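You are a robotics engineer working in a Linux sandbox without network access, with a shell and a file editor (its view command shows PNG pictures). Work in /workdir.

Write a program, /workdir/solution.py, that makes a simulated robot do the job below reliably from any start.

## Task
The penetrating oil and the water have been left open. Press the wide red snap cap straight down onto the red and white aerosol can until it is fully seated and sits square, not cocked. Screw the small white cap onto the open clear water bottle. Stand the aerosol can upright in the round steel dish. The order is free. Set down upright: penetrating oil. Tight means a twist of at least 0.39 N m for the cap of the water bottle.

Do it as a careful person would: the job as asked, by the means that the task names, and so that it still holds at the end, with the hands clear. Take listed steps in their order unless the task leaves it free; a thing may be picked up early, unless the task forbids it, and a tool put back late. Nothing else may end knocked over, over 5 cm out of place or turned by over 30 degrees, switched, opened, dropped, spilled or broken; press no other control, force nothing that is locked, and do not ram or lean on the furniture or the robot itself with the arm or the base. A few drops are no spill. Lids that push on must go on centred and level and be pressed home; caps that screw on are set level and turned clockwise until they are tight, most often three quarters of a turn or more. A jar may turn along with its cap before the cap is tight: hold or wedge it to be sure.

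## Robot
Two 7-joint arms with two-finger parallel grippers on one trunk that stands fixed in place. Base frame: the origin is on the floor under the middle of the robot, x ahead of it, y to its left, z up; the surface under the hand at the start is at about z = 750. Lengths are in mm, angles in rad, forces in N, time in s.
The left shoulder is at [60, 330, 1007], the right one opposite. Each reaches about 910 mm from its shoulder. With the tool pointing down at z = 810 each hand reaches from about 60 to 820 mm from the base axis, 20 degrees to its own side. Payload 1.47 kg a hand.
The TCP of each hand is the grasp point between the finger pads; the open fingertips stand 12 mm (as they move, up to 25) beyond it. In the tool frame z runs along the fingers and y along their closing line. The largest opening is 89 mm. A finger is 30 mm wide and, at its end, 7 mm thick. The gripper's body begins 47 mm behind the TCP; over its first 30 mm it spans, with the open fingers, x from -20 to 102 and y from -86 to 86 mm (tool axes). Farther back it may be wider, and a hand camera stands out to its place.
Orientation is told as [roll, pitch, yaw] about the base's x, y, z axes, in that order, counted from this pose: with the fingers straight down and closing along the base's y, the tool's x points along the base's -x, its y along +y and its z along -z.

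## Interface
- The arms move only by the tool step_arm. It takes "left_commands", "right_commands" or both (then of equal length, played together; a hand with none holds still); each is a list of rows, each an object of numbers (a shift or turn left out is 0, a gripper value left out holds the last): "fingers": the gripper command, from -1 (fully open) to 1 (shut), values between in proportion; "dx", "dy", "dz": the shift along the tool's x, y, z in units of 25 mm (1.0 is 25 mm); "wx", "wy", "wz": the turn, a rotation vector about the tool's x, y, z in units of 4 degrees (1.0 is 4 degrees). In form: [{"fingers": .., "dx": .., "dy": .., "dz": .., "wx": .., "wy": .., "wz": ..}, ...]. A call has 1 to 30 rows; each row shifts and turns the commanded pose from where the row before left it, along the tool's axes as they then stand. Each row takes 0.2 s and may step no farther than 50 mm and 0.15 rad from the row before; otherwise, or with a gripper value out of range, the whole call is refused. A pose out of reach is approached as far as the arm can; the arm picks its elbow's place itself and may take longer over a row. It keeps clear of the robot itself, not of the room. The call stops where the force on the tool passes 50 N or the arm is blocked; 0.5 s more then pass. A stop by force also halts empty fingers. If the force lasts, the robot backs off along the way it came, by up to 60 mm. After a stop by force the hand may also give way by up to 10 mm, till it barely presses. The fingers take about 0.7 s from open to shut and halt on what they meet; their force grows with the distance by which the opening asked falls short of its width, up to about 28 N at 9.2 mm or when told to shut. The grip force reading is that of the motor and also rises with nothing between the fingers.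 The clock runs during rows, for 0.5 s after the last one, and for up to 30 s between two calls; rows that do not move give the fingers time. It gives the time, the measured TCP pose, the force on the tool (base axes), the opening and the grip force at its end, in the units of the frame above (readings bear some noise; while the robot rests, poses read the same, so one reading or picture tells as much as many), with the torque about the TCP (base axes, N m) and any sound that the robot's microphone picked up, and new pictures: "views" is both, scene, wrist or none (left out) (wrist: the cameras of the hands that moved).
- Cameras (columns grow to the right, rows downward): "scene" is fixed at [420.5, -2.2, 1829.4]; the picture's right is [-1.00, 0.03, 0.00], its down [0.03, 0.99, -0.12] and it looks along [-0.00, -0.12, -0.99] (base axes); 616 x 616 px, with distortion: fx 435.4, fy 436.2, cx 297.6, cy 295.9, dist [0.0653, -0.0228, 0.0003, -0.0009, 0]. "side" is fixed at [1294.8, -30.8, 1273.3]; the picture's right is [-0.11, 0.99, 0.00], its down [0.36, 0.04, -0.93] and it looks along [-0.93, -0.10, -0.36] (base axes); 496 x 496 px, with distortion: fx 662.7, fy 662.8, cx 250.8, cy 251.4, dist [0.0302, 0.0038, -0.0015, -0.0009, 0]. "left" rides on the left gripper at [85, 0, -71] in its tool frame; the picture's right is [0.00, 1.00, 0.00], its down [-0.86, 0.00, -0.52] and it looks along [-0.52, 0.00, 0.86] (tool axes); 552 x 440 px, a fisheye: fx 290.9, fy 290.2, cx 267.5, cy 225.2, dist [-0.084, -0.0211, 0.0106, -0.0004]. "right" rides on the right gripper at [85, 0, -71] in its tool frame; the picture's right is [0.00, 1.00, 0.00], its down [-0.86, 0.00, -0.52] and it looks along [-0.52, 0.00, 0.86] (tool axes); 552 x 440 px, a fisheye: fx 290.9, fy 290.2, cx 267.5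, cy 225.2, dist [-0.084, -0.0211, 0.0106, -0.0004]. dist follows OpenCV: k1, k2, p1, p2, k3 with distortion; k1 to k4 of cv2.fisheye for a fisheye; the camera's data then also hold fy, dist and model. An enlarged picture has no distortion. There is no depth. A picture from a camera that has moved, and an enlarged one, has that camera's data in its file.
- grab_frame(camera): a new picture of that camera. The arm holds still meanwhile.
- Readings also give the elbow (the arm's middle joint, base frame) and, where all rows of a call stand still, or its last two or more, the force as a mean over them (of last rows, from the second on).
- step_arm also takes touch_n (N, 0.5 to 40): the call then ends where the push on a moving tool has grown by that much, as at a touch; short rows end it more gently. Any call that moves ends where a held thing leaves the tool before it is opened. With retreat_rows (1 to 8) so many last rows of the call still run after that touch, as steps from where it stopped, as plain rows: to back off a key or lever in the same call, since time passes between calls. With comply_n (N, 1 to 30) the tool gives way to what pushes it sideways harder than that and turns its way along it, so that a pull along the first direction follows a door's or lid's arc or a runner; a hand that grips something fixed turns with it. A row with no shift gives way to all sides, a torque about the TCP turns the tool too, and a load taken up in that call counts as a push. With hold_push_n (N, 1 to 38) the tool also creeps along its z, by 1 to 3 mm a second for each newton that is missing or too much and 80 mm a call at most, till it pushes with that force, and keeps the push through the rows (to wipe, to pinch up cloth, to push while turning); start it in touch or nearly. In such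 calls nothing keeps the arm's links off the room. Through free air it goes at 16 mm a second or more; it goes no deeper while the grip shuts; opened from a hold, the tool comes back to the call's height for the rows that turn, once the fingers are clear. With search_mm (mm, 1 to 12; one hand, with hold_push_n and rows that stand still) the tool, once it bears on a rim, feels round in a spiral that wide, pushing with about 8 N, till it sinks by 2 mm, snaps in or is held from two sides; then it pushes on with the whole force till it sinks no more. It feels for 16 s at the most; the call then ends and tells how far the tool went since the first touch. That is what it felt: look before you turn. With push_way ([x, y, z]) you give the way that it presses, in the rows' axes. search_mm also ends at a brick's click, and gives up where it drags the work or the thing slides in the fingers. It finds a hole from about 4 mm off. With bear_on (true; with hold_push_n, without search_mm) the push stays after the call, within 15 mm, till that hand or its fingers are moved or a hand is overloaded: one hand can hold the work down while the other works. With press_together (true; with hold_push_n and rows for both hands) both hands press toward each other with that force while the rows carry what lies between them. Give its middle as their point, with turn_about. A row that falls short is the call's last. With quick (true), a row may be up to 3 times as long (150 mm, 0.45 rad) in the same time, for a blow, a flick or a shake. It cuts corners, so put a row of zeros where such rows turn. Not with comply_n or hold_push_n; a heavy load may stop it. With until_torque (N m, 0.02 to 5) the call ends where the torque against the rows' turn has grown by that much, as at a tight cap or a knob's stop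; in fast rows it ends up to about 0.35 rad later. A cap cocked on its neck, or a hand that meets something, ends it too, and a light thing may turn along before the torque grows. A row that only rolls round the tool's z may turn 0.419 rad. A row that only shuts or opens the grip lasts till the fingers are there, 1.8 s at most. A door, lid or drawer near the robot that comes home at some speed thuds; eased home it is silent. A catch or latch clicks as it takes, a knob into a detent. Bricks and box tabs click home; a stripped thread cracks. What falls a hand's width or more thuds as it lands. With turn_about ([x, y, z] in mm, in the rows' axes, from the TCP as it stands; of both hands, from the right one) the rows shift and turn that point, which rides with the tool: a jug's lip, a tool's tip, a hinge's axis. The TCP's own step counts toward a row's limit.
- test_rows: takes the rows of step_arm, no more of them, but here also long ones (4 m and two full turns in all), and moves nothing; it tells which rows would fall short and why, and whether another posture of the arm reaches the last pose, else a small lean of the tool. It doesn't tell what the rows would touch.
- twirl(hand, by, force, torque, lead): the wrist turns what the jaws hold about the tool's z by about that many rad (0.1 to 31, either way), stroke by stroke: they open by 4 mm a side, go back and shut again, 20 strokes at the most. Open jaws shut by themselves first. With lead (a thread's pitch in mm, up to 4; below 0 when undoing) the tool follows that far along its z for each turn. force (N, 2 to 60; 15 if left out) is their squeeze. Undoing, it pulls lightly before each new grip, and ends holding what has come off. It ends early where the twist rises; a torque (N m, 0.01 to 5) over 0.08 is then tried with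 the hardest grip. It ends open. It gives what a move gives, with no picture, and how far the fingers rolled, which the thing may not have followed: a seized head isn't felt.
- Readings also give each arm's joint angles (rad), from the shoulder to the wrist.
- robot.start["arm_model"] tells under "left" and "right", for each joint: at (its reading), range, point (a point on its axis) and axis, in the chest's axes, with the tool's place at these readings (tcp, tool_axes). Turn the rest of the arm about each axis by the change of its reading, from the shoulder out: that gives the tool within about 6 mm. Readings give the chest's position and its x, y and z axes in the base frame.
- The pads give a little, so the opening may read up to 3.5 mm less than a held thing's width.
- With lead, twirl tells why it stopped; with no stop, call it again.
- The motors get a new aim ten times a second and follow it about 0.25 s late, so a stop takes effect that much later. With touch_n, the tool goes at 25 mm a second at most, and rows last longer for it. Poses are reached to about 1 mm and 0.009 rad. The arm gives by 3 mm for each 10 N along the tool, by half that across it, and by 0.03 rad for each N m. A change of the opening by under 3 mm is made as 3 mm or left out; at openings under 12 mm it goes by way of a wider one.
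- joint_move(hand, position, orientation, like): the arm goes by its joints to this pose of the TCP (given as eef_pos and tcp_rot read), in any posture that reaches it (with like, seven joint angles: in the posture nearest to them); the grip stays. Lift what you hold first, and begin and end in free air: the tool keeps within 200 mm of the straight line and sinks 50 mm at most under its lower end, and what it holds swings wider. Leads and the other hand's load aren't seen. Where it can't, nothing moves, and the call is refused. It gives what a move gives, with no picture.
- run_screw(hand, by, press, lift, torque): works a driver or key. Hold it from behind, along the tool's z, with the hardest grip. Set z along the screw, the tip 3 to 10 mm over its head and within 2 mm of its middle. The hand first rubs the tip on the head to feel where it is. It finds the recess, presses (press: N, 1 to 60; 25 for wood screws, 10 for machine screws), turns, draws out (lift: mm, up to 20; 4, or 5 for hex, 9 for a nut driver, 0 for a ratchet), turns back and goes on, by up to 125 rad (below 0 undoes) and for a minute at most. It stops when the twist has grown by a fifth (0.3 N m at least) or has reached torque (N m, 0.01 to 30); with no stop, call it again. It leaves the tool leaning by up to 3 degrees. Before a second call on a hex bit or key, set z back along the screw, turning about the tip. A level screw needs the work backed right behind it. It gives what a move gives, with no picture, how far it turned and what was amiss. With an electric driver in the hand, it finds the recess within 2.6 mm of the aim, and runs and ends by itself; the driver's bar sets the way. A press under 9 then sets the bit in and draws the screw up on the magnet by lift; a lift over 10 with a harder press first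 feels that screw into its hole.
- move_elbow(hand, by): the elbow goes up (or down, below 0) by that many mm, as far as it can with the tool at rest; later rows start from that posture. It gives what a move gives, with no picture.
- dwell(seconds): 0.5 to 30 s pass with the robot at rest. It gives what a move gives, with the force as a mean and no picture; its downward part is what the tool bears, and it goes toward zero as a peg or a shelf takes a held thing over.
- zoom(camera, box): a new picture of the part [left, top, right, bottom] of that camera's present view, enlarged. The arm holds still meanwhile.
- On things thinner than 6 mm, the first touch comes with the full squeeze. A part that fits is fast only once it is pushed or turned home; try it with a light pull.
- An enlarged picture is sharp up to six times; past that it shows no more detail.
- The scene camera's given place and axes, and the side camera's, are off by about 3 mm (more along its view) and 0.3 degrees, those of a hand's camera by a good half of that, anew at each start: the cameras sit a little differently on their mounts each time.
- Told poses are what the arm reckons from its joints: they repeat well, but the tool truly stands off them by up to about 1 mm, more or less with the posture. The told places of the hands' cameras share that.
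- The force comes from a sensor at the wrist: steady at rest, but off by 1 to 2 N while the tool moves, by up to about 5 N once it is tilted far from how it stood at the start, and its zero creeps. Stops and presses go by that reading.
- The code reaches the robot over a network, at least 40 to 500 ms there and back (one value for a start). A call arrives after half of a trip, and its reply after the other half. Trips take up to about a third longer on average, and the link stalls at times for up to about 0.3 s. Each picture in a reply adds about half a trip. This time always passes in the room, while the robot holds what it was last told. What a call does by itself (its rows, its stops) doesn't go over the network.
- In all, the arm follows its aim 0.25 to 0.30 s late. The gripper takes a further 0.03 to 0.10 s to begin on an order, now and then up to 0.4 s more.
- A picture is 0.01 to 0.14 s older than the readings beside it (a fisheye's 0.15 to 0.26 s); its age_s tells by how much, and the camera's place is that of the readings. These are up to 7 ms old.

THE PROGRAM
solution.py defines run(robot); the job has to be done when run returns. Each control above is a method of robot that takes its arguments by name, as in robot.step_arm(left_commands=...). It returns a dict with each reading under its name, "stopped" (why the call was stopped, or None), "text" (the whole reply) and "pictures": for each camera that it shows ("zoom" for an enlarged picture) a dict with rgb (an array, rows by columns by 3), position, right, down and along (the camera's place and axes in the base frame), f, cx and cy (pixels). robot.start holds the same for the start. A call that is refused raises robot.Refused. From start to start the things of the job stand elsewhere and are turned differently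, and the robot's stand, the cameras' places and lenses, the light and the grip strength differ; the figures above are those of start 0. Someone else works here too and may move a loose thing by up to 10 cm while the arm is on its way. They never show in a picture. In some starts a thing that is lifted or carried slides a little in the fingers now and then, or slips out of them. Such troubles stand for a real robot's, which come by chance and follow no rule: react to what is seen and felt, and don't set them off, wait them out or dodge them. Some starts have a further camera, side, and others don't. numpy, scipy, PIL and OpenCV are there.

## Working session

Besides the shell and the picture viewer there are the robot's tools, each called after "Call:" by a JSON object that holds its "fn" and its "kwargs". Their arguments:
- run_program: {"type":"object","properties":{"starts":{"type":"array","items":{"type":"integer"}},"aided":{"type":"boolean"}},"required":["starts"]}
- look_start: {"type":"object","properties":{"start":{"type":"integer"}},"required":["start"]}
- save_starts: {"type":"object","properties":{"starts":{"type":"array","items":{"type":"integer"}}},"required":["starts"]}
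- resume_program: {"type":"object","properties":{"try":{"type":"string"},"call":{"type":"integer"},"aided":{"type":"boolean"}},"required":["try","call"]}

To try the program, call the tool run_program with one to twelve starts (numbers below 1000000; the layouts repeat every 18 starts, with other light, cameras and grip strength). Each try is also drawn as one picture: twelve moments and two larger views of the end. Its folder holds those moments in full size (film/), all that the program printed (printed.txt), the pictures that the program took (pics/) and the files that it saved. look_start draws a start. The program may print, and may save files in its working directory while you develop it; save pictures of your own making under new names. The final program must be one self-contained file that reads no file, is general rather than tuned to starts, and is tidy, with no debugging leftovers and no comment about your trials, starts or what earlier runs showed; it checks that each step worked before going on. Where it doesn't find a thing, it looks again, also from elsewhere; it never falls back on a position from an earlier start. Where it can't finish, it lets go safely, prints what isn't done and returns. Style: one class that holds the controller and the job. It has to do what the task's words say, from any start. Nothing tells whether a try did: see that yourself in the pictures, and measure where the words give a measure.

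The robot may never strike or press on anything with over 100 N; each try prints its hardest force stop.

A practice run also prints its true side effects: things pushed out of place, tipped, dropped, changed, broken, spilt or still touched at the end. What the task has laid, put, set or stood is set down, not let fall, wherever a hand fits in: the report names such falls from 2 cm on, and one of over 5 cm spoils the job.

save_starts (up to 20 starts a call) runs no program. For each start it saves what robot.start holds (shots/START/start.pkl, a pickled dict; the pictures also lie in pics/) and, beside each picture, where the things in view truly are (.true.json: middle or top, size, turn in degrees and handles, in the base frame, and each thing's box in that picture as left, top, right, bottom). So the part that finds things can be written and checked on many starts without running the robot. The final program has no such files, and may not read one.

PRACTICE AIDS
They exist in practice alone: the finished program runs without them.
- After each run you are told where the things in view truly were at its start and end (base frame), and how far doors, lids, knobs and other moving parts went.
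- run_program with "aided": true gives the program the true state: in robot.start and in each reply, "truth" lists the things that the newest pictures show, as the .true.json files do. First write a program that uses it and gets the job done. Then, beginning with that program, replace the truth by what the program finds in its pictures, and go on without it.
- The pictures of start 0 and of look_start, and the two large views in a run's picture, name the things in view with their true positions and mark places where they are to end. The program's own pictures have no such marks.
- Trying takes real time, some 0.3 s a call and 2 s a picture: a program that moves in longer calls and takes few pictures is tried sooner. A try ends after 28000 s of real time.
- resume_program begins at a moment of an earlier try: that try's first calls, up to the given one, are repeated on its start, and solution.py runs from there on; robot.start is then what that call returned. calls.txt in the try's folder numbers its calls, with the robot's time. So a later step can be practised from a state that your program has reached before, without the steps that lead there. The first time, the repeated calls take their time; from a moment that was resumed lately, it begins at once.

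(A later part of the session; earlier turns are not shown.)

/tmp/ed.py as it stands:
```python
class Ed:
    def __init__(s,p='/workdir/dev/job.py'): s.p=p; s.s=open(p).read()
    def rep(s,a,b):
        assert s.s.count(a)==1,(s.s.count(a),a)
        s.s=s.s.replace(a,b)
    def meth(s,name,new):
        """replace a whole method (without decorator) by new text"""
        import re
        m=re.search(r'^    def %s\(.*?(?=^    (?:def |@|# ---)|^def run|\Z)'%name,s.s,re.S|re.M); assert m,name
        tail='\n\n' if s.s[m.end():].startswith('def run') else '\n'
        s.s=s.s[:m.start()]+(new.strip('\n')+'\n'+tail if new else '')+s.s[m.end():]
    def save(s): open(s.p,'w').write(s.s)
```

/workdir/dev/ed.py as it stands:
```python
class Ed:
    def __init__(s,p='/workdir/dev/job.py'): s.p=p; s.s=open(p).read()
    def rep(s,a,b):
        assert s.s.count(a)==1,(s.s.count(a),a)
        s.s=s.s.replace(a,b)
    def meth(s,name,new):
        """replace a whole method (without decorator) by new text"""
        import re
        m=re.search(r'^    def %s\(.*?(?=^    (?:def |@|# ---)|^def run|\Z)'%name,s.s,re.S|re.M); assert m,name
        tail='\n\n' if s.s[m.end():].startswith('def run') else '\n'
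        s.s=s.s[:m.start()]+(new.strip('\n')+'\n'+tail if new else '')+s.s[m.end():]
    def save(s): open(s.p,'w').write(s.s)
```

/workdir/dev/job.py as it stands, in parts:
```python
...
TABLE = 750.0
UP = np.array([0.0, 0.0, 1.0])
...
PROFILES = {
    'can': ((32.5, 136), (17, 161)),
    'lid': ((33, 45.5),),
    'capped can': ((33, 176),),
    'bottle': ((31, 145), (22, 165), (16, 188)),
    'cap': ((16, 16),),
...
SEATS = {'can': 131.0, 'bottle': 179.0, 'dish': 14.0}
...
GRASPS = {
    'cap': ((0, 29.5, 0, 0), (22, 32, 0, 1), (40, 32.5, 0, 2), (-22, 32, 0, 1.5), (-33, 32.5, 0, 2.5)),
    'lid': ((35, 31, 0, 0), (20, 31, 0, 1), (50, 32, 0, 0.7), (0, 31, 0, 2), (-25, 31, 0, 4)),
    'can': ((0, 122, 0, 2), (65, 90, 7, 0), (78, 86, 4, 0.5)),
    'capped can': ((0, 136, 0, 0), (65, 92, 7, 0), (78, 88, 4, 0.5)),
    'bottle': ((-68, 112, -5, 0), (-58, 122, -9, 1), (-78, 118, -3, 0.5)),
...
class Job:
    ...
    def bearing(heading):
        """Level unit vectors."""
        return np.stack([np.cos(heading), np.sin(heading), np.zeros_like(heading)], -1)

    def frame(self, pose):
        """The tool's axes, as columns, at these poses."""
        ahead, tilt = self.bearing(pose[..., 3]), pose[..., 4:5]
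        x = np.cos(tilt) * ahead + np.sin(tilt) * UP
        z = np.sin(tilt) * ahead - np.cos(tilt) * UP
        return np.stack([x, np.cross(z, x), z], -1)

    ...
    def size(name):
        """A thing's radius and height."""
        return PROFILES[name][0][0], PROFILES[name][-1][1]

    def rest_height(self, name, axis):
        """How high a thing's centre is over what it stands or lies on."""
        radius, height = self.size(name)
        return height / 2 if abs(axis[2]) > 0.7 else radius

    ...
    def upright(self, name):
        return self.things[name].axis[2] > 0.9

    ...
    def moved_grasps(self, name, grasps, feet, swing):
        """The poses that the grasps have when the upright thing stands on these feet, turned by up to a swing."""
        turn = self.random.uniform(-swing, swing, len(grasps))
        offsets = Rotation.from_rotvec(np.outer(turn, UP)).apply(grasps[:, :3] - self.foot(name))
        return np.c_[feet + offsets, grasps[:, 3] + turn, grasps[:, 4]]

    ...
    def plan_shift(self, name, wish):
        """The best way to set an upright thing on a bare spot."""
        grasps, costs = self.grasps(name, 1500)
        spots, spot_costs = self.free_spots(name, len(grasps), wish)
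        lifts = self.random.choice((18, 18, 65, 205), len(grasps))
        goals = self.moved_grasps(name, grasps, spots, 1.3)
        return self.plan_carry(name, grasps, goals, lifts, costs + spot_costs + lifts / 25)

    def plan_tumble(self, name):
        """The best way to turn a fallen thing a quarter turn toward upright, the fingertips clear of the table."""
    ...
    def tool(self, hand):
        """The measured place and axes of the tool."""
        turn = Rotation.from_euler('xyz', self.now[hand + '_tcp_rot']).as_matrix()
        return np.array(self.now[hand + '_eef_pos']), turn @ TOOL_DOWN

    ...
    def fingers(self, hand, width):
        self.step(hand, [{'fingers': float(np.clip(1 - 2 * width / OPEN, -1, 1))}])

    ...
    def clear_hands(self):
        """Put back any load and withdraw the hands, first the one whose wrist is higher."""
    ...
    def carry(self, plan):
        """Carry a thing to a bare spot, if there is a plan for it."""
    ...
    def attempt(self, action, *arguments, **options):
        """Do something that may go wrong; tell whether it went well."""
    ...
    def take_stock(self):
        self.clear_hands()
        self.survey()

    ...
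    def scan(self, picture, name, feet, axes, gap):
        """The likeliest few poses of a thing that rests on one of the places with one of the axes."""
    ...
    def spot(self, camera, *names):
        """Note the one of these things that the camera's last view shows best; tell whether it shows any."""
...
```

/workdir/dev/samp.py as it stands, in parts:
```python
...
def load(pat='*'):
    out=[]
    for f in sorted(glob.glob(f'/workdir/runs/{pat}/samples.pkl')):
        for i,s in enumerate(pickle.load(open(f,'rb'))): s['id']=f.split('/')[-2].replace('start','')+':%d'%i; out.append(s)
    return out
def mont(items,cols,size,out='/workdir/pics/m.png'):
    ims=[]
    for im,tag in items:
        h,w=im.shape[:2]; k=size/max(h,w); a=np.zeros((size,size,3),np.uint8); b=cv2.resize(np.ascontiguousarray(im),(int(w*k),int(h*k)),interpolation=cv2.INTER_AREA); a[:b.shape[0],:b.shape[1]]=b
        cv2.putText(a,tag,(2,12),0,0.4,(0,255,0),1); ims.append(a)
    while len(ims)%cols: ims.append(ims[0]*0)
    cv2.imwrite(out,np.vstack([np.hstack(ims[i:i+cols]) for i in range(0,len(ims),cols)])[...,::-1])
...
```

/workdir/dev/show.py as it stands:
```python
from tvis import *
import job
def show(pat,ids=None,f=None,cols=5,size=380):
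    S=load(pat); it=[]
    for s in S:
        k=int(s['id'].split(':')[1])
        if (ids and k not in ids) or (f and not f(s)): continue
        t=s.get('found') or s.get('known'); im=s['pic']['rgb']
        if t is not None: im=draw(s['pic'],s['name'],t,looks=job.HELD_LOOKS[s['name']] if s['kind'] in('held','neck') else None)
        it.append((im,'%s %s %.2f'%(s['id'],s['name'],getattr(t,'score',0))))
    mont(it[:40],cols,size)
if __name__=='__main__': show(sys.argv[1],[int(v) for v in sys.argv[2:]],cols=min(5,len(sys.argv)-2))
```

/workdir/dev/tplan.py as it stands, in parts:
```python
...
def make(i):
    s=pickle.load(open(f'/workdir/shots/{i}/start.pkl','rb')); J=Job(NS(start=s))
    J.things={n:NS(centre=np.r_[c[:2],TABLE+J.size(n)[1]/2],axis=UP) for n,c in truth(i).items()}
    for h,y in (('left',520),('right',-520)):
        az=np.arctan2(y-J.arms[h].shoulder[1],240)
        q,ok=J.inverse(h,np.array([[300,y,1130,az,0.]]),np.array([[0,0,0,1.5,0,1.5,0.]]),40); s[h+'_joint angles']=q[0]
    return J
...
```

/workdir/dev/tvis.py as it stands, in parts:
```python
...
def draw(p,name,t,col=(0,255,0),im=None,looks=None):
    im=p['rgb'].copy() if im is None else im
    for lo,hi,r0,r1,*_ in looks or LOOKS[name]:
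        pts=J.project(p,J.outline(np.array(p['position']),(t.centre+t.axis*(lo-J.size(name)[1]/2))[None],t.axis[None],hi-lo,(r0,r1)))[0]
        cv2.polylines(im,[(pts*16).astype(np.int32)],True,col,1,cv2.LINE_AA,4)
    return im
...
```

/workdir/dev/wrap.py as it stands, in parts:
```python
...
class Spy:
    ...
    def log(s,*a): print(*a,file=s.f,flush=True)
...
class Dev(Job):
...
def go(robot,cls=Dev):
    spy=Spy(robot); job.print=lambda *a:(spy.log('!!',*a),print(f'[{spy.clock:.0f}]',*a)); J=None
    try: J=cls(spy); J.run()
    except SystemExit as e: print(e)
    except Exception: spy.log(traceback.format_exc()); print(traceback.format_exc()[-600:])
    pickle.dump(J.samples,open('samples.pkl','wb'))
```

```bash
cd /workdir/dev; cat > /tmp/e.py <<'E'
import sys; sys.path.insert(0,'/workdir/dev')
from ed import Ed
e=Ed()
e.meth('foot','''
    def foot(self, name):
        """The place under a thing's centre on which it rests."""
        return self.things[name].centre - UP * self.rest_height(name, self.things[name].axis)
''')
e.rep('''    def need(self, *names):''','''    def lying(self, name):
        return abs(self.things[name].axis[2]) < 0.7

    def need(self, *names):''')
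e.rep('''            if self.upright(name):
                posts += [(*thing.centre[:2], step, self.foot(name)[2] + top) for step, top in PROFILES[name]]
            else:
                posts += [(*(thing.centre + thing.axis * along)[:2], 1.2 * radius, TABLE + 2 * radius)
                          for along in np.linspace(-0.35, 0.35, 4) * height]
''','''            if self.lying(name):
                posts += [(*(thing.centre + thing.axis * along)[:2], 1.2 * radius, TABLE + 2 * radius)
                          for along in np.linspace(-0.35, 0.35, 4) * height]
            else:
                posts += [(*thing.centre[:2], step, self.foot(name)[2] + top) for step, top in PROFILES[name]]
''')
e.meth('grasps','''
    def headings(self, name, count):
        """Random headings at which the fingers close across a thing's axis."""
        if self.lying(name):
            return np.arctan2(*self.things[name].axis[1::-1]) + self.random.choice((0, np.pi), count)
        return self.random.uniform(-np.pi, np.pi, count)

    def grasps(self, name, count, steep=False):
        """Random grasp poses for a thing, and their costs."""
        styles = GRASPS[name][:1] if steep else GRASPS[name]
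        if self.lying(name):
            styles = [(tilt, max(self.size(name)[0] + 8, 33), 0, 0) for tilt in (0, 25)]
        tilt, height, setback, cost = self.random.choice(styles, count).T
        heading = self.headings(name, count)
        places = self.foot(name) + np.outer(height, UP) - setback[:, None] * self.bearing(heading)
        return np.c_[places, heading, np.radians(tilt)], cost
''')
e.rep('''            plan.name = name
''','''            plan.name, plan.thing = name, self.things[name]
''')
e.rep('''    def moved_grasps(self, name, grasps, feet, swing):
        """The poses that the grasps have when the upright thing stands on these feet, turned by up to a swing."""
        turn = self.random.uniform(-swing, swing, len(grasps))
''','''    def moved_grasps(self, name, grasps, feet, turn=None):
        """The poses that the grasps have when the thing rests on these feet, turned as given or at random."""
        turn = self.random.uniform(-1.3, 1.3, len(grasps)) if turn is None else np.full(len(grasps), turn)
''')
e.rep("self.foot(support) + SEATS[support] * UP, 1.3)","self.foot(support) + SEATS[support] * UP)")
e.rep('''    def plan_shift(self, name, wish):
        """The best way to set an upright thing on a bare spot."""''','''    def plan_shift(self, name, wish, turn=None):
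        """The best way to set a thing on a bare spot."""''')
e.rep("self.moved_grasps(name, grasps, spots, 1.3)","self.moved_grasps(name, grasps, spots, turn)")
e.rep('''        if abs(thing.axis[2]) < 0.7:
            heading = np.arctan2(thing.axis[1], thing.axis[0]) + np.pi * (last < first)
''','''        if self.lying(name):
            heading = np.arctan2(*thing.axis[1::-1]) + np.pi * (last < first)
''')
e.rep('''    def plan_press(self):''','''    def plan_stand_up(self, name):
        """A quarter turn of a fallen thing, or else a shift, after which it stands or can be turned further."""
        for turn in (None, None, 0, 1.5, -1.5, 0.75, -0.75, 2.3, -2.3, 3):
            plan = self.plan_tumble(name) if turn is None else self.plan_shift(name, self.reach_cost, turn)
            if plan:
                self.things[name] = self.carried(plan, plan.path[7, :3], self.frame(plan.path[7]))
                promising = self.upright(name) or self.plan_tumble(name)
                self.things[name] = plan.thing
                if promising:
                    return plan
        return None

    def plan_press(self):''')
e.meth('carried','''
    def carried(self, plan, place, frame):
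        """Where the plan's thing is for a place and axes of the tool, if it has not slid in the fingers."""
        turn = frame @ self.frame(plan.path[2]).T
        return SimpleNamespace(centre=place + turn @ (plan.thing.centre - plan.path[2, :3]), axis=turn @ plan.thing.axis)
''')
e.rep("self.carried(plan))","self.carried(plan, place, frame))")
e.rep("thing = self.carried(plan)\n","thing = self.carried(plan, *self.tool(plan.hand))\n")
e.rep("plan.taken, self.load =","plan.thing, self.load =")
e.rep("= plan.taken\n","= plan.thing\n")
e.meth('stand_up','''
    def stand_up(self, name):
        """Turn a fallen thing upright, a quarter turn at a time."""
        for _ in range(4):
            if not self.upright(name):
                self.carry(self.plan_stand_up(name))
                self.clear_hands()
''')
e.rep('''        rest = known.centre - UP * self.rest_height(name, known.axis)
        found = self.scan(picture, name, rest + around, [known.axis], 4.0)
''','''        found = self.scan(picture, name, self.foot(name) + around, [known.axis], 4.0)
''')
e.save()
E
python3 /tmp/e.py; cat > /tmp/t.py <<'E'
import sys; sys.path.insert(0,'/workdir/dev')
from tplan import *
J=make(int(sys.argv[1]))
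for name in ('lid','cap','can'):
    c0=J.things[name].centre.copy()
    for ax in ((0,0,-1),(1,0,0),(-1,0,0),(0,1,0)):
        if name=='can' and ax[2]: continue
        ax=np.array(ax,float); J.things[name]=NS(centre=np.r_[c0[:2],TABLE+J.rest_height(name,ax)],axis=ax)
        t=time.time(); o=[]
        for k in range(4):
            if J.upright(name): break
            p=J.plan_stand_up(name)
            if not p: o.append('NONE'); break
            o.append('%s %.0f t%d>%d h%d>%d (%d,%d)'%(p.hand[0],p.cost,*np.degrees(p.path[[2,7],4]).round(),*np.degrees(p.path[[2,7],3]),*p.path[7,:2]))
            J.things[name]=J.carried(p,p.path[7,:3],J.frame(p.path[7]))
        print(name,ax,' | '.join(o),'%.0f s'%(time.time()-t))
    J.things[name]=NS(centre=c0,axis=UP)
E
python3 /tmp/t.py 5 & python3 /tmp/t.py 7 > /tmp/o7; wait; cat /tmp/o7
```

```text
lid [ 0.  0. -1.] r 9 t57>-33 h92>109 (602,-211) | r 4 t57>-33 h109>83 (608,-223) 2 s
lid [1. 0. 0.] r 6 t25>25 h0>85 (585,-212) | r 8 t-33>57 h85>73 (585,-210) 5 s
lid [-1.  0.  0.] r 6 t25>25 h360>445 (582,-220) | r 5 t57>-33 h85>68 (585,-247) 4 s
lid [0. 1. 0.] r 5 t25>25 h90>90 (584,-216) | r 8 t-33>57 h90>79 (574,-236) 3 s
cap [ 0.  0. -1.] l 13 t57>-33 h41>65 (579,65) | l 12 t-33>57 h-114>-101 (571,58) 3 s
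cap [1. 0. 0.] l 5 t0>0 h0>85 (576,196) | l 4 t57>-33 h265>285 (591,208) 5 s
cap [-1.  0.  0.] l 5 t0>0 h360>360 (581,195) | l 5 t57>-33 h360>389 (587,199) 4 s
cap [0. 1. 0.] l 5 t0>0 h270>355 (582,189) | l 5 t57>-33 h355>292 (567,195) 5 s
can [1. 0. 0.] NONE 3 s
can [-1.  0.  0.] NONE 3 s
can [0. 1. 0.] r 13 t25>25 h90>90 (593,202) | l 6 t-25>65 h90>92 (578,204) 3 s
lid [ 0.  0. -1.] r 8 t57>-33 h-34>-66 (625,-174) | r 10 t-33>57 h113>84 (624,-173) 4 s
lid [1. 0. 0.] r 3 t25>25 h0>85 (605,-254) | r 3 t-33>57 h85>87 (593,-271) 4 s
lid [-1.  0.  0.] r 3 t25>25 h360>445 (603,-251) | r 3 t57>-33 h85>73 (595,-277) 4 s
lid [0. 1. 0.] r 3 t25>25 h90>90 (592,-255) | r 4 t-33>57 h90>75 (577,-271) 4 s
cap [ 0.  0. -1.] r 3 t0>0 h66>66 (554,-34) | r 3 t0>0 h43>43 (526,-17) | l 3 t0>0 h-141>-141 (545,-28) | r 10 t57>-33 h-42>-30 (544,-5) 13 s
cap [1. 0. 0.] r 4 t25>25 h0>42 (547,-29) | l 12 t-33>57 h42>-33 (521,-13) 8 s
cap [-1.  0.  0.] l 13 t57>-33 h360>469 (584,-57) 1 s
cap [0. 1. 0.] r 6 t0>0 h270>355 (531,-7) | l 12 t-33>57 h175>320 (522,-5) 5 s
can [1. 0. 0.] r 9 t25>25 h0>0 (593,-259) | r 5 t-25>65 h0>64 (585,-260) 3 s
can [-1.  0.  0.] r 18 t25>-65 h360>262 (570,-261) 1 s
can [0. 1. 0.] NONE 4 s
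```

```bash
cd /workdir; cat >> dev/wrap.py <<'E'
class Flip(Dev):
    """turn lid and cap upside down, look at them, (optionally) go on with the job"""
    job=False
    def run(s):
        for name in ('lid','cap'):
            s.take_stock(); s.spy.log('=== flip',name)
            s.things[name].axis=-UP
            s.attempt(s.stand_up,name)
        s.spy.log('=== flipped')
        if s.job: Dev.run(s)
        else: s.take_stock()
E
cat > solution.py <<'E'
import sys; sys.path.insert(0,'/workdir/dev')
import wrap
def run(robot): wrap.go(robot,wrap.Flip)
E
```

```text
(no output)
```

Call:
{"fn": "run_program", "kwargs": {"starts": [180,185,187], "aided": true}}

```text
start 180: the program ran to its end; ended at 146 s after 85 calls; force stops 0; side effects: none; picture: runs/021_start180/film.png
truly, at the start (base frame, mm): penetrating oil can middle [791.0, -176.0, 831.0], turned 106.0 degrees; bottle of water middle [397.0, 17.0, 844.0], turned 19.0 degrees; nipple dish top [392.0, -219.0, 764.0], turned -41.0 degrees; cap of the water bottle middle [560.0, -20.0, 758.0], turned -90.0 degrees; steel parts dish middle [392.0, -219.0, 771.0], turned -41.0 degrees; lid middle [620.0, -140.0, 773.0], turned -90.0 degrees
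truly, at the end (base frame, mm): penetrating oil can middle [791.0, -176.0, 831.0], turned 106.0 degrees; bottle of water middle [397.0, 17.0, 844.0], turned 19.0 degrees; nipple dish top [392.0, -219.0, 764.0], turned -41.0 degrees
truly, parts that move: spoke 4 anticlockwise of the valve hole turns from 0 (shut) to 25 (open) degrees: -0 at the start, -0 to -0 on the way, -0 at the end; spoke 6 anticlockwise of the valve hole turns from 0 (shut) to 25 (open) degrees: -0 at the start, -0 to -0 on the way, -0 at the end; spoke 5 anticlockwise of the valve hole turns from 0 (shut) to 25 (open) degrees: 0 at the start, 0 to 0 on the way, 0 at the end; spoke 3 anticlockwise of the valve hole turns from 0 (shut) to 25 (open) degrees: -0 at the start, -0 to -0 on the way, -0 at the end; spoke 8 anticlockwise of the valve hole turns from 0 (shut) to 25 (open) degrees: 0 at the start, 0 to 0 on the way, 0 at the end; spoke 2 anticlockwise of the valve hole turns from 0 (shut) to 25 (open) degrees: -0 at the start, -0 to -0 on the way, -0 at the end; spoke 7 anticlockwise of the valve hole turns from 0 (shut) to 25 (open) degrees: 0 at the start, 0 to 0 on the way, 0 at the end; spoke 9 anticlockwise of the valve hole turns from 0 (shut) to 25 (open) degrees: 0 at the start, 0 to 0 on the way, 0 at the end
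[43] the lid is not where it was
[127] the right hand touched something on its way

start 185: the program ran to its end; ended at 187 s after 115 calls; force stops 0; side effects: none; picture: runs/021_start185/film.png
truly, at the start (base frame, mm): penetrating oil can middle [732.0, -64.0, 831.0], turned 156.0 degrees; bottle of water middle [448.0, 85.0, 844.0], turned -24.0 degrees; nipple dish top [441.0, -163.0, 764.0], turned 27.0 degrees; steel parts dish middle [441.0, -163.0, 771.0], turned 27.0 degrees; cap of the water bottle middle [560.0, 30.0, 758.0], turned -90.0 degrees
truly, at the end (base frame, mm): penetrating oil can middle [732.0, -64.0, 831.0], turned 156.0 degrees; bottle of water middle [448.0, 85.0, 844.0], turned -24.0 degrees; nipple dish top [441.0, -163.0, 764.0], turned 27.0 degrees
truly, parts that move: spoke 4 anticlockwise of the valve hole turns from 0 (shut) to 25 (open) degrees: -0 at the start, -0 to -0 on the way, -0 at the end; spoke 2 anticlockwise of the valve hole turns from 0 (shut) to 25 (open) degrees: -0 at the start, -0 to -0 on the way, -0 at the end; spoke 3 anticlockwise of the valve hole turns from 0 (shut) to 25 (open) degrees: -0 at the start, -0 to -0 on the way, -0 at the end; spoke 5 anticlockwise of the valve hole turns from 0 (shut) to 25 (open) degrees: 0 at the start, 0 to 0 on the way, 0 at the end; spoke 6 anticlockwise of the valve hole turns from 0 (shut) to 25 (open) degrees: -0 at the start, -0 to -0 on the way, -0 at the end; kitchen scale tare button slides from 0 (shut) to 2 (open) mm: -0 at the start, -0 to -0 on the way, -0 at the end; degreaser spray trigger turns from 0 (shut) to 20 (open) degrees: -0 at the start, -0 to -0 on the way, -0 at the end; spoke 8 anticlockwise of the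 valve hole turns from 0 (shut) to 25 (open) degrees: 0 at the start, 0 to 0 on the way, 0 at the end
[167] the cap is not where it was

start 187: the program ran to its end; ended at 177 s after 119 calls; force stops 0; side effects: none; picture: runs/021_start187/film.png
truly, at the start (base frame, mm): penetrating oil can middle [783.0, -49.0, 831.0], turned -25.0 degrees; bottle of water middle [557.0, 134.0, 844.0], turned -136.0 degrees; nipple dish top [474.0, -142.0, 764.0], turned -26.0 degrees; cap of the water bottle middle [610.0, -20.0, 758.0], turned -90.0 degrees; steel parts dish middle [474.0, -142.0, 771.0], turned -26.0 degrees
truly, at the end (base frame, mm): penetrating oil can middle [783.0, -49.0, 831.0], turned -25.0 degrees; bottle of water middle [557.0, 134.0, 844.0], turned -136.0 degrees; nipple dish top [474.0, -142.0, 764.0], turned -26.0 degrees
truly, parts that move: kitchen scale tare button slides from 0 (shut) to 2 (open) mm: -0 at the start, -0 to -0 on the way, -0 at the end; spoke 9 anticlockwise of the valve hole turns from 0 (shut) to 25 (open) degrees: 0 at the start, 0 to 0 on the way, 0 at the end; spoke 7 anticlockwise of the valve hole turns from 0 (shut) to 25 (open) degrees: 0 at the start, 0 to 0 on the way, 0 at the end; spoke 8 anticlockwise of the valve hole turns from 0 (shut) to 25 (open) degrees: 0 at the start, 0 to 0 on the way, 0 at the end; spoke 6 anticlockwise of the valve hole turns from 0 (shut) to 25 (open) degrees: -0 at the start, -0 to -0 on the way, -0 at the end; spoke 10 anticlockwise of the valve hole turns from 0 (shut) to 25 (open) degrees: 0 at the start, 0 to 0 on the way, 0 at the end; spoke 5 anticlockwise of the valve hole turns from 0 (shut) to 25 (open) degrees: 0 at the start,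 0 to 0 on the way, 0 at the end
[159] the right hand fell short of its aim
[163] the right hand fell short of its aim
[164] the right hand fell short of its aim
```

```bash
cd /workdir; cat > dev/lg.sh <<'E'
#!/bin/bash
# lg.sh RUNDIR-suffix [grep-pattern] : short log without travel noise
grep -v "travel/jump\|V find\|plan plan_\|withdraw/" /workdir/runs/$1/log.txt | sed 's/\/move\/step//; s/\/fingers\/step/.f/; s/ Mz [-0-9.]*//; s/  */ /g; s/mount \[[^]]*\]//' | cut -c1-${W:-135}
E
chmod +x dev/lg.sh; for s in 180 185 187; do echo "#### $s"; dev/lg.sh 021_start$s | grep -v "^[0-9].* fetch\|V survey\|creep.*[0-9] *$"; done
```

```text
#### 180
=== flip lid
 plan <genexpr> left (10.9, [12.0, 57.0], [544.0, -105.0])
 plan <genexpr> right (6.6, [-12.0, 57.0], [542.0, -129.0])
 plan <genexpr> left None
 plan <genexpr> right None
 plan <genexpr> left (11.2, [-107.0, 57.0], [533.0, -119.0])
 plan <genexpr> right (6.8, [157.0, -33.0], [570.0, -144.0])
 plan <genexpr> left (10.9, [254.0, 57.0], [524.0, -132.0])
 plan <genexpr> right (4.7, [74.0, -33.0], [588.0, -130.0])
24 [38.4] travel r [613.6, -142.9, 949.8] F [-0.3, -0.4, -0.9] w 88.8 0.1 
!! the lid is not where it was
27 [45.5] attempt r [613.8, -143.0, 891.0] F [0.0, -0.3, -0.8] w 88.8 0.0 
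28 [46.9] attempt r [613.0, -142.7, 957.7] F [-0.1, -0.3, -1.0] w 88.8 0.0 
=== flip cap
 plan <genexpr> left (7.2, [-119.0, -33.0], [558.0, -23.0])
 plan <genexpr> right (9.5, [47.0, 57.0], [547.0, -59.0])
 plan <genexpr> left None
 plan <genexpr> right (11.4, [-92.0, -33.0], [534.0, -84.0])
47 [72.8] travel l [555.7, -31.8, 950.6] F [-0.2, 0.1, -0.3] w 56.1 0.1 
 V inspect left cap 0.90 err [1.8, 1.3, 0.0] miss [2.08 6.14 0. ]  #21
52 [84.4] grip.f l [558.0, -25.4, 782.1] F [-0.3, 0.4, -0.3] w 31.3 27.9 
 ~ cap [558, -42, 798] 90 -2
54 [91.4] lower l [559.7, -17.3, 776.1] F [0.5, 0.0, 0.1] w 31.3 28.1 stopped in row 11 (left hand): the force on the tool changed by a
 ~ cap [558, -42, 769] 90 -2
56 [94.5] attempt l [559.8, -17.0, 815.4] F [0.0, -0.2, -0.5] w 88.8 0.0 
57 [96.5] attempt l [560.0, -15.7, 985.8] F [0.0, 0.0, -0.8] w 88.8 0.0 
 plan <genexpr> left None
 plan <genexpr> right (11.5, [-92.0, -33.0], [516.0, -70.0])
66 [115.3] travel r [558.4, -56.7, 949.5] F [0.3, 0.4, 0.6] w 56.1 0.1 
 V inspect right cap 0.71 err [1.9, 10.0, -3.0] miss [0.9 8.72 0. ]  #22
70 [126.8] creep r [560.4, -47.9, 790.1] F [-0.2, 0.4, 3.2] w 56.1 0.0 stopped in row 4 (right hand): the force on the tool changed by 
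!! the right hand touched something on its way
=== flipped
72 [129.9] attempt r [560.2, -48.7, 830.2] F [0.1, 0.9, 0.9] w 88.8 0.0 
73 [132.1] attempt r [561.6, -50.8, 985.3] F [0.1, 0.6, 0.8] w 88.8 0.0 
 ~ lid [621, -140, 773] 0 -90
#### 185
=== flip lid
 plan <genexpr> left (17.6, [-10.0, 57.0], [561.0, -61.0])
 plan <genexpr> right (11.7, [-18.0, 57.0], [591.0, -107.0])
 plan <genexpr> left None
 plan <genexpr> right (15.2, [-68.0, -33.0], [584.0, -74.0])
23 [32.1] travel r [614.6, -90.0, 950.1] F [-0.3, -0.1, -0.1] w 88.9 0.0 
 V inspect right lid 0.82 err [0.8, 1.4, -0.2] miss [-1.56 3.94 0. ]  #10
28 [43.4] grip.f r [612.7, -85.4, 781.7] F [-0.4, -0.1, 0.4] w 59.3 25.4 
 ~ lid [622, -88, 773] 0 -90
 ~ lid [593, -110, 800] 90 22
30 [51.2] lower r [590.1, -102.3, 793.5] F [0.1, 0.0, 0.2] w 59.3 25.7 stopped in row 9 (right hand): the force on the tool changed by 
 ~ lid [593, -110, 783] 90 22
 ~ lid [588, -112, 783] 90 22
34 [56.3] attempt r [589.8, -102.2, 833.4] F [-0.4, 0.5, -0.3] w 88.9 0.0 
 ~ lid [588, -111, 783] 90 22
35 [58.0] attempt r [590.0, -101.7, 959.4] F [0.0, -0.3, -0.1] w 88.9 0.1 
 plan <genexpr> left None
 plan <genexpr> right (14.2, [-68.0, -33.0], [594.0, -112.0])
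43 [72.3] travel r [597.4, -117.0, 950.4] F [-0.1, 0.0, -0.1] w 88.9 0.0 
 V inspect right lid 0.85 err [2.6, -1.5, 0.0] miss [-2.46 -2.8 0. ]  #11
48 [83.2] grip.f r [595.7, -120.3, 792.0] F [1.9, 0.0, 2.2] w 58.5 27.0 
 ~ lid [592, -110, 783] 90 21
 ~ lid [601, -118, 799] 180 51
50 [89.9] lower r [593.2, -114.6, 784.4] F [-0.2, -0.2, 0.5] w 58.5 27.2 stopped in row 11 (right hand): the force on the tool changed 
 ~ lid [601, -119, 773] 180 51
 ~ lid [601, -118, 773] 180 51
54 [94.6] attempt r [592.5, -114.2, 823.9] F [-0.3, 0.2, -0.1] w 88.5 0.1 
55 [96.3] attempt r [592.0, -114.5, 958.9] F [0.2, -0.2, -0.2] w 88.5 0.1 
=== flip cap
 plan <genexpr> left (10.7, [46.0, 57.0], [532.0, -23.0])
 plan <genexpr> right (14.7, [77.0, 57.0], [545.0, -33.0])
 plan <genexpr> left None
 plan <genexpr> right None
 plan <genexpr> left (12.3, [48.0, -33.0], [572.0, 44.0])
 plan <genexpr> right (13.7, [-42.0, -33.0], [568.0, 31.0])
 plan <genexpr> left (8.8, [253.0, 57.0], [596.0, 95.0])
 plan <genexpr> right None
76 [122.1] travel l [563.5, 35.6, 951.0] F [0.6, -0.3, -0.2] w 56.2 0.1 
 V inspect left cap 0.94 err [-0.0, -1.8, 0.0] miss [ 1.8 -0.7 0. ]  #22
81 [133.3] grip.f l [566.2, 34.9, 782.4] F [0.4, 0.1, 0.1] w 31.6 28.0 
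83 [139.9] lower l [573.9, 44.2, 776.4] F [-0.7, 0.2, -0.1] w 31.6 27.9 stopped in row 12 (left hand): the force on the tool changed by
85 [142.7] attempt l [573.9, 44.6, 816.3] F [-0.6, -0.2, -1.1] w 88.9 0.1 
86 [144.6] attempt l [573.6, 44.6, 985.3] F [-0.6, 0.0, -1.3] w 88.9 0.0 
 plan <genexpr> left (9.4, [253.0, 57.0], [591.0, 142.0])
 plan <genexpr> right None
 ~ cap [576, 48, 758] 180 29
96 [162.3] travel l [586.2, 84.5, 949.9] F [0.4, 0.4, -0.2] w 56.2 0.1 
!! the cap is not where it was
=== flipped
100 [170.4] attempt l [585.9, 83.8, 877.4] F [0.2, 0.3, -0.3] w 88.9 0.1 
101 [171.9] attempt l [586.4, 83.7, 986.0] F [0.1, 0.4, -0.6] w 88.9 0.0 
#### 187
=== flip lid
 plan <genexpr> left None
 plan <genexpr> right (11.4, [-36.0, 57.0], [585.0, -247.0])
 plan <genexpr> left None
 plan <genexpr> right (8.0, [90.0, -33.0], [583.0, -257.0])
24 [30.7] travel r [659.7, -133.2, 950.1] F [-0.5, -0.3, 0.1] w 89.0 0.0 
 V inspect right lid 0.81 err [1.7, 2.5, -0.2] miss [5.32 1.26 0. ]  #10
29 [41.5] grip.f r [664.5, -131.9, 781.6] F [-0.6, -0.1, 0.6] w 58.9 26.8 
 ~ lid [673, -139, 773] 0 -90
 ~ lid [590, -237, 800] 90 -179
31 [47.9] lower r [590.4, -245.0, 793.0] F [-0.2, -0.2, 0.7] w 58.9 26.6 stopped in row 8 (right hand): the force on the tool changed b
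 ~ lid [590, -237, 783] 90 -179
 ~ lid [591, -237, 782] 90 -179
35 [52.5] attempt r [591.0, -245.0, 833.1] F [0.0, -0.2, 0.7] w 89.0 0.1 
36 [53.9] attempt r [590.3, -245.7, 947.9] F [0.6, 0.3, 1.2] w 89.0 0.0 
 plan <genexpr> left None
 plan <genexpr> right (8.9, [91.0, -33.0], [563.0, -271.0])
43 [67.1] travel r [590.8, -228.4, 950.0] F [-0.4, 0.0, -0.3] w 89.0 0.1 
 V inspect right lid 0.84 err [-0.4, 2.8, 1.0] miss [0.36 2.8 0. ]  #11
48 [77.5] grip.f r [591.8, -224.8, 792.1] F [-1.1, -0.1, 2.6] w 58.9 26.4 
 ~ lid [592, -237, 782] 90 -178
 ~ lid [563, -258, 798] 180 152
50 [83.9] lower r [564.3, -266.4, 785.2] F [-0.9, -0.1, 1.9] w 58.9 25.6 stopped in row 10 (right hand): the force on the tool changed 
 ~ lid [563, -258, 773] 180 152
 ~ lid [563, -257, 773] 180 152
54 [88.4] attempt r [563.8, -266.1, 825.0] F [-0.5, 0.1, 1.3] w 89.0 0.0 
55 [90.0] attempt r [563.2, -265.8, 947.9] F [-0.7, 0.1, 1.2] w 89.0 0.1 
=== flip cap
 plan <genexpr> left (14.3, [-30.0, 57.0], [607.0, 4.0])
 plan <genexpr> right (11.5, [-64.0, -33.0], [532.0, 7.0])
 plan <genexpr> left None
 plan <genexpr> right (8.3, [-27.0, -33.0], [513.0, 6.0])
76 [113.2] travel r [615.9, -23.2, 950.8] F [-0.2, 0.2, 0.5] w 56.0 0.1 
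 V inspect right cap 0.98 err [2.2, 2.4, 0.0] miss [ 0. -2.46 0. ]  #22
81 [123.9] grip.f r [615.6, -25.0, 782.6] F [0.0, 0.2, 0.5] w 31.4 27.6 
 ~ cap [612, -19, 758] 0 -91
 ~ cap [554, -8, 798] 90 -118
83 [130.7] lower r [532.0, 4.3, 776.4] F [-0.7, -0.4, 0.9] w 31.4 28.0 stopped in row 12 (right hand): the force on the tool changed by
 ~ cap [553, -8, 769] 90 -117
 ~ cap [554, -8, 769] 90 -117
87 [135.2] attempt r [531.7, 4.3, 816.6] F [-0.8, -0.4, 0.2] w 89.0 0.0 
88 [137.0] attempt r [531.7, 3.7, 986.1] F [-0.3, -0.3, -0.1] w 89.0 0.0 
 plan <genexpr> left None
 plan <genexpr> right (8.8, [-27.0, -33.0], [560.0, -18.0])
97 [151.6] travel r [566.9, -13.6, 949.5] F [-0.2, 0.3, 0.7] w 56.0 0.0 
 V inspect right cap 0.75 err [-16.2, 3.1, -3.0] miss [-14.94 1.56 0. ]  #23
!! the right hand fell short of its aim
=== flipped
104 [163.0] attempt r [553.6, -13.9, 856.8] F [-0.1, 0.4, 0.4] w 89.0 0.0 
!! the right hand fell short of its aim
105 [163.8] attempt r [551.9, -14.3, 873.2] F [-0.7, 0.4, 0.1] w 89.0 0.1 
!! the right hand fell short of its aim
```

```bash
cd /workdir; sed -n '/^9[5-9] /,/^110 /p' runs/021_start187/log.txt | cut -c1-200; sed -n '/^9[7-9]\b/p;/^10[0-5]\b/p' runs/021_start187/calls.txt | cut -c1-260; cd dev; cat > /tmp/t.py <<'E'
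import sys; sys.path.insert(0,'/workdir/dev')
from show import *
it=[]
for s in load('021*'):
    if s['kind']=='hand':
        t=s.get('found') or s['known']; it.append((draw(s['pic'],s['name'],t),'%s %s %.2f'%(s['id'],s['name'],getattr(t,'score',0))))
mont(it,4,400)
E
python3 /tmp/t.py
```

```text
95 [148.2] fetch/travel/jump r [537.4, -310.7, 1086.8] F [0.2, 0.2, -0.1] Mz 0.0 w 56.0 0.0  
96 [149.9] fetch/travel/jump r [566.9, -13.7, 949.9] F [-0.4, 0.6, 0.8] Mz 0.01 w 56.0 0.1  
97 [151.6] travel/move/step r [566.9, -13.6, 949.5] F [-0.2, 0.3, 0.7] Mz 0.0 w 56.0 0.0  
98 [156.7] creep/move/step r [567.5, -13.8, 836.8] F [-0.3, 0.0, 0.6] Mz -0.04 w 56.0 0.1  
   V inspect right cap 0.75 err [-16.2, 3.1, -3.0] miss [-14.94   1.56   0.  ] mount [-0.73  2.01 -1.36] #23
100 [158.7] fetch/move/step r [555.5, -13.0, 837.8] F [0.0, 0.5, 0.3] Mz 0.01 w 56.0 0.0  
!! the right hand fell short of its aim
=== flipped
101 [159.8] withdraw/travel/jump l [309.9, 520.3, 1137.1] F [0.0, -0.2, 0.2] Mz 0.0 w 89.0 0.0  
102 [160.6] withdraw/travel/jump l [309.9, 520.3, 1137.1] F [-0.2, -0.1, 0.1] Mz 0.0 w 89.0 0.0  
103 [161.8] withdraw/fingers/step r [555.3, -13.0, 837.8] F [0.0, 0.6, 0.3] Mz 0.02 w 89.0 0.0  
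104 [163.0] attempt/move/step r [553.6, -13.9, 856.8] F [-0.1, 0.4, 0.4] Mz 0.02 w 89.0 0.0  
!! the right hand fell short of its aim
105 [163.8] attempt/move/step r [551.9, -14.3, 873.2] F [-0.7, 0.4, 0.1] Mz 0.02 w 89.0 0.1  
!! the right hand fell short of its aim
106 [165.6] withdraw/travel/jump r [553.7, -71.6, 1084.8] F [0.2, -0.1, 0.2] Mz -0.01 w 89.0 0.0  
107 [167.2] withdraw/travel/jump r [472.9, -154.8, 1241.0] F [0.3, 0.4, -0.1] Mz 0.0 w 89.0 0.1  
108 [168.4] withdraw/travel/jump r [438.5, -369.0, 1208.4] F [0.3, -0.1, -0.6] Mz -0.01 w 89.0 0.0  
109 [170.5] withdraw/travel/jump r [310.7, -519.6, 1136.7] F [0.4, 0.1, -0.1] Mz -0.01 w 89.0 0.1  
   V find scene dish  0.80 [ 461. -137.  771.] [-13.1, 4.9, 0.0]
   V find scene cap  0.92 [514.   0. 758.] [-40.3, 8.0, -11.0]
   V find scene capped bottle  0.47 [772. -46. 846.] [215.1, -179.5, 2.0]
   V find scene bottle  0.90 [545. 139. 844.] [-11.9, 4.6, 0.0]
   V find scene lid  0.90 [ 549. -255.  773.] [-14.0, 2.0, -0.2]
   V find scene capped can  0.37 [ 549. -199.  838.] [-234.1, -150.0, 7.0]
   V find scene can  0.73 [771. -46. 830.] [-11.7, 3.3, -0.5]
   V survey {'dish': ([461.0, -137.0, 771.0], 0.8, ''), 'cap': ([514.0, 0.0, 758.0], 0.92, ''), 'bottle': ([545.0, 139.0, 844.0], 0.9, ''), 'lid': ([549.0, -255.0, 773.0], 0.9, ''), 'can': ([771.0, -4
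97 151.6 s step_arm
98 156.7 s step_arm
99 156.8 s grab_frame
100 158.7 s step_arm
101 159.8 s joint_move
102 160.6 s joint_move
103 161.8 s step_arm
104 163.0 s step_arm
105 163.8 s step_arm
```

View /workdir/pics/m.png

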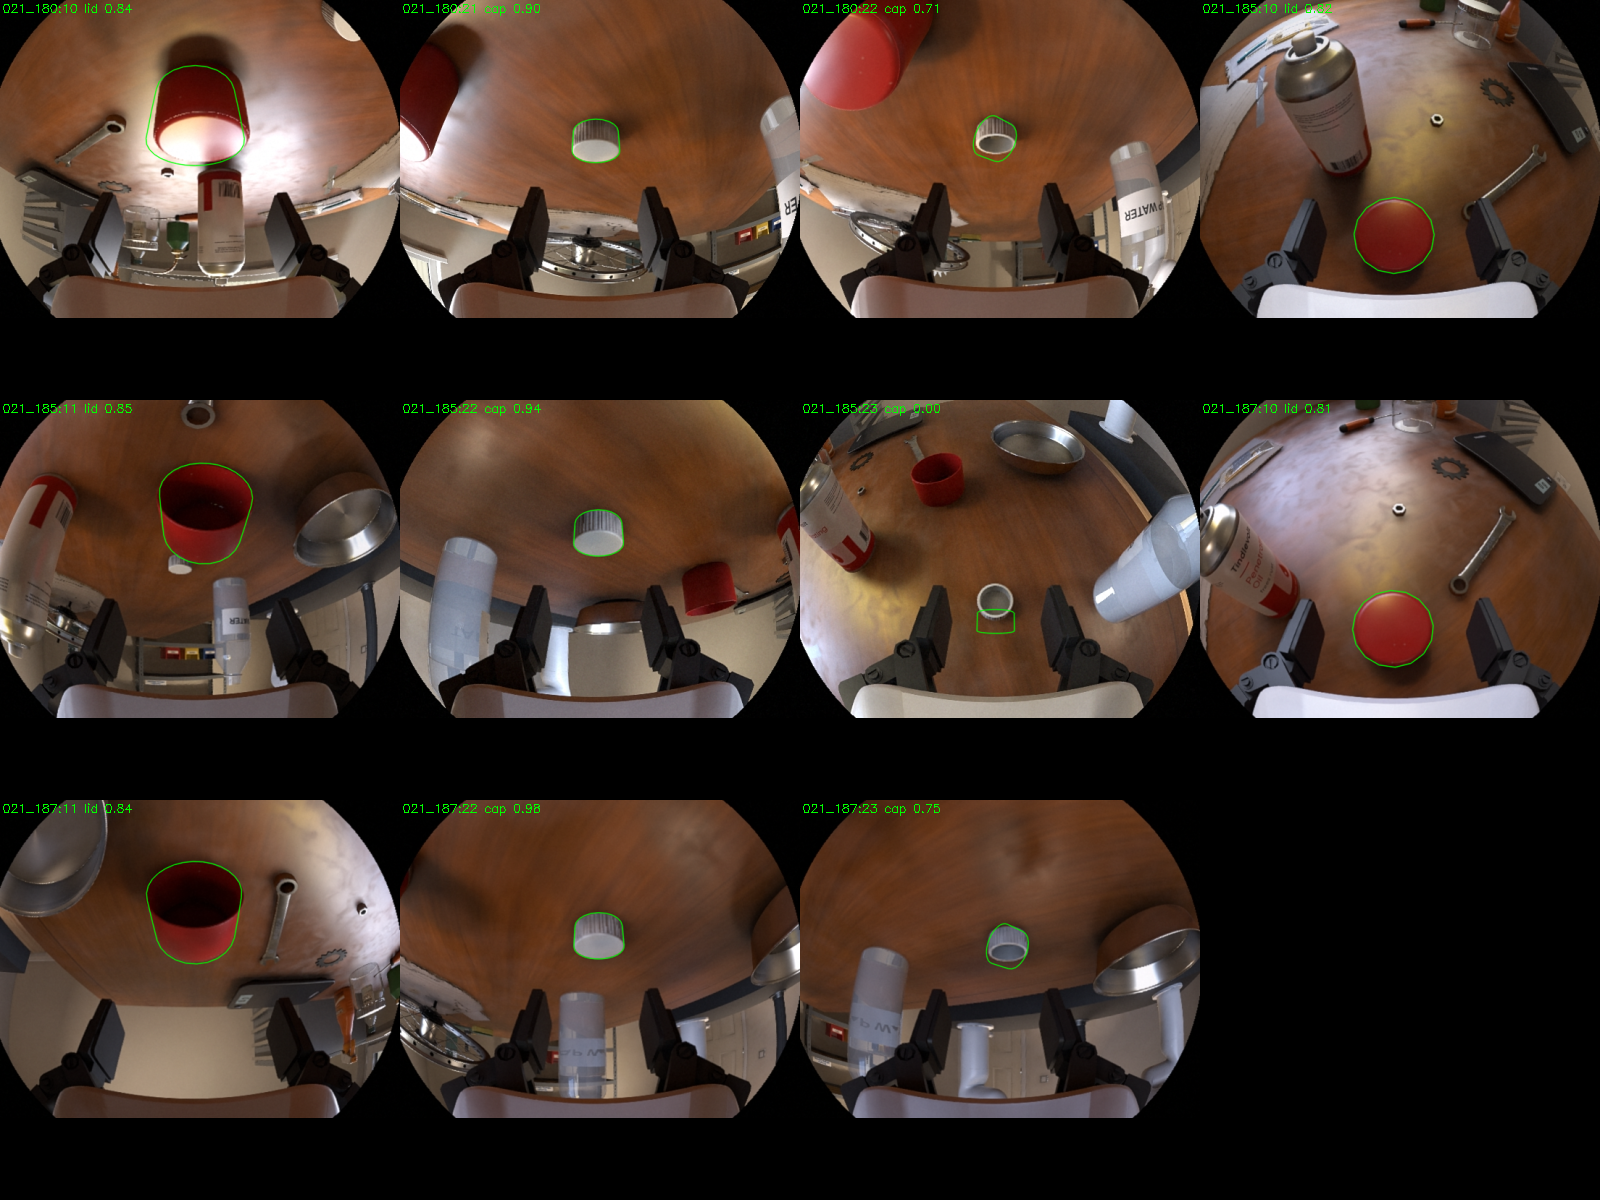

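```bash
cd /workdir/dev; cat > /tmp/t.py <<'E'
import sys; sys.path.insert(0,'/workdir/dev')
from show import *
it=[]
for s in load('021*')+load('020_start17*'):
    if s['kind']=='zoom' and s['name'] in('lid','cap') and s['found'].score>0.65:
        t=s['found']; it.append((s['pic']['rgb'],'%s %s %.2f'%(s['id'],s['name'],getattr(t,'score',0))))
print(len(it),it[0][0].shape); mont(it[:28],7,220)
E
python3 /tmp/t.py
```

```text
28 (616, 616, 3)
```

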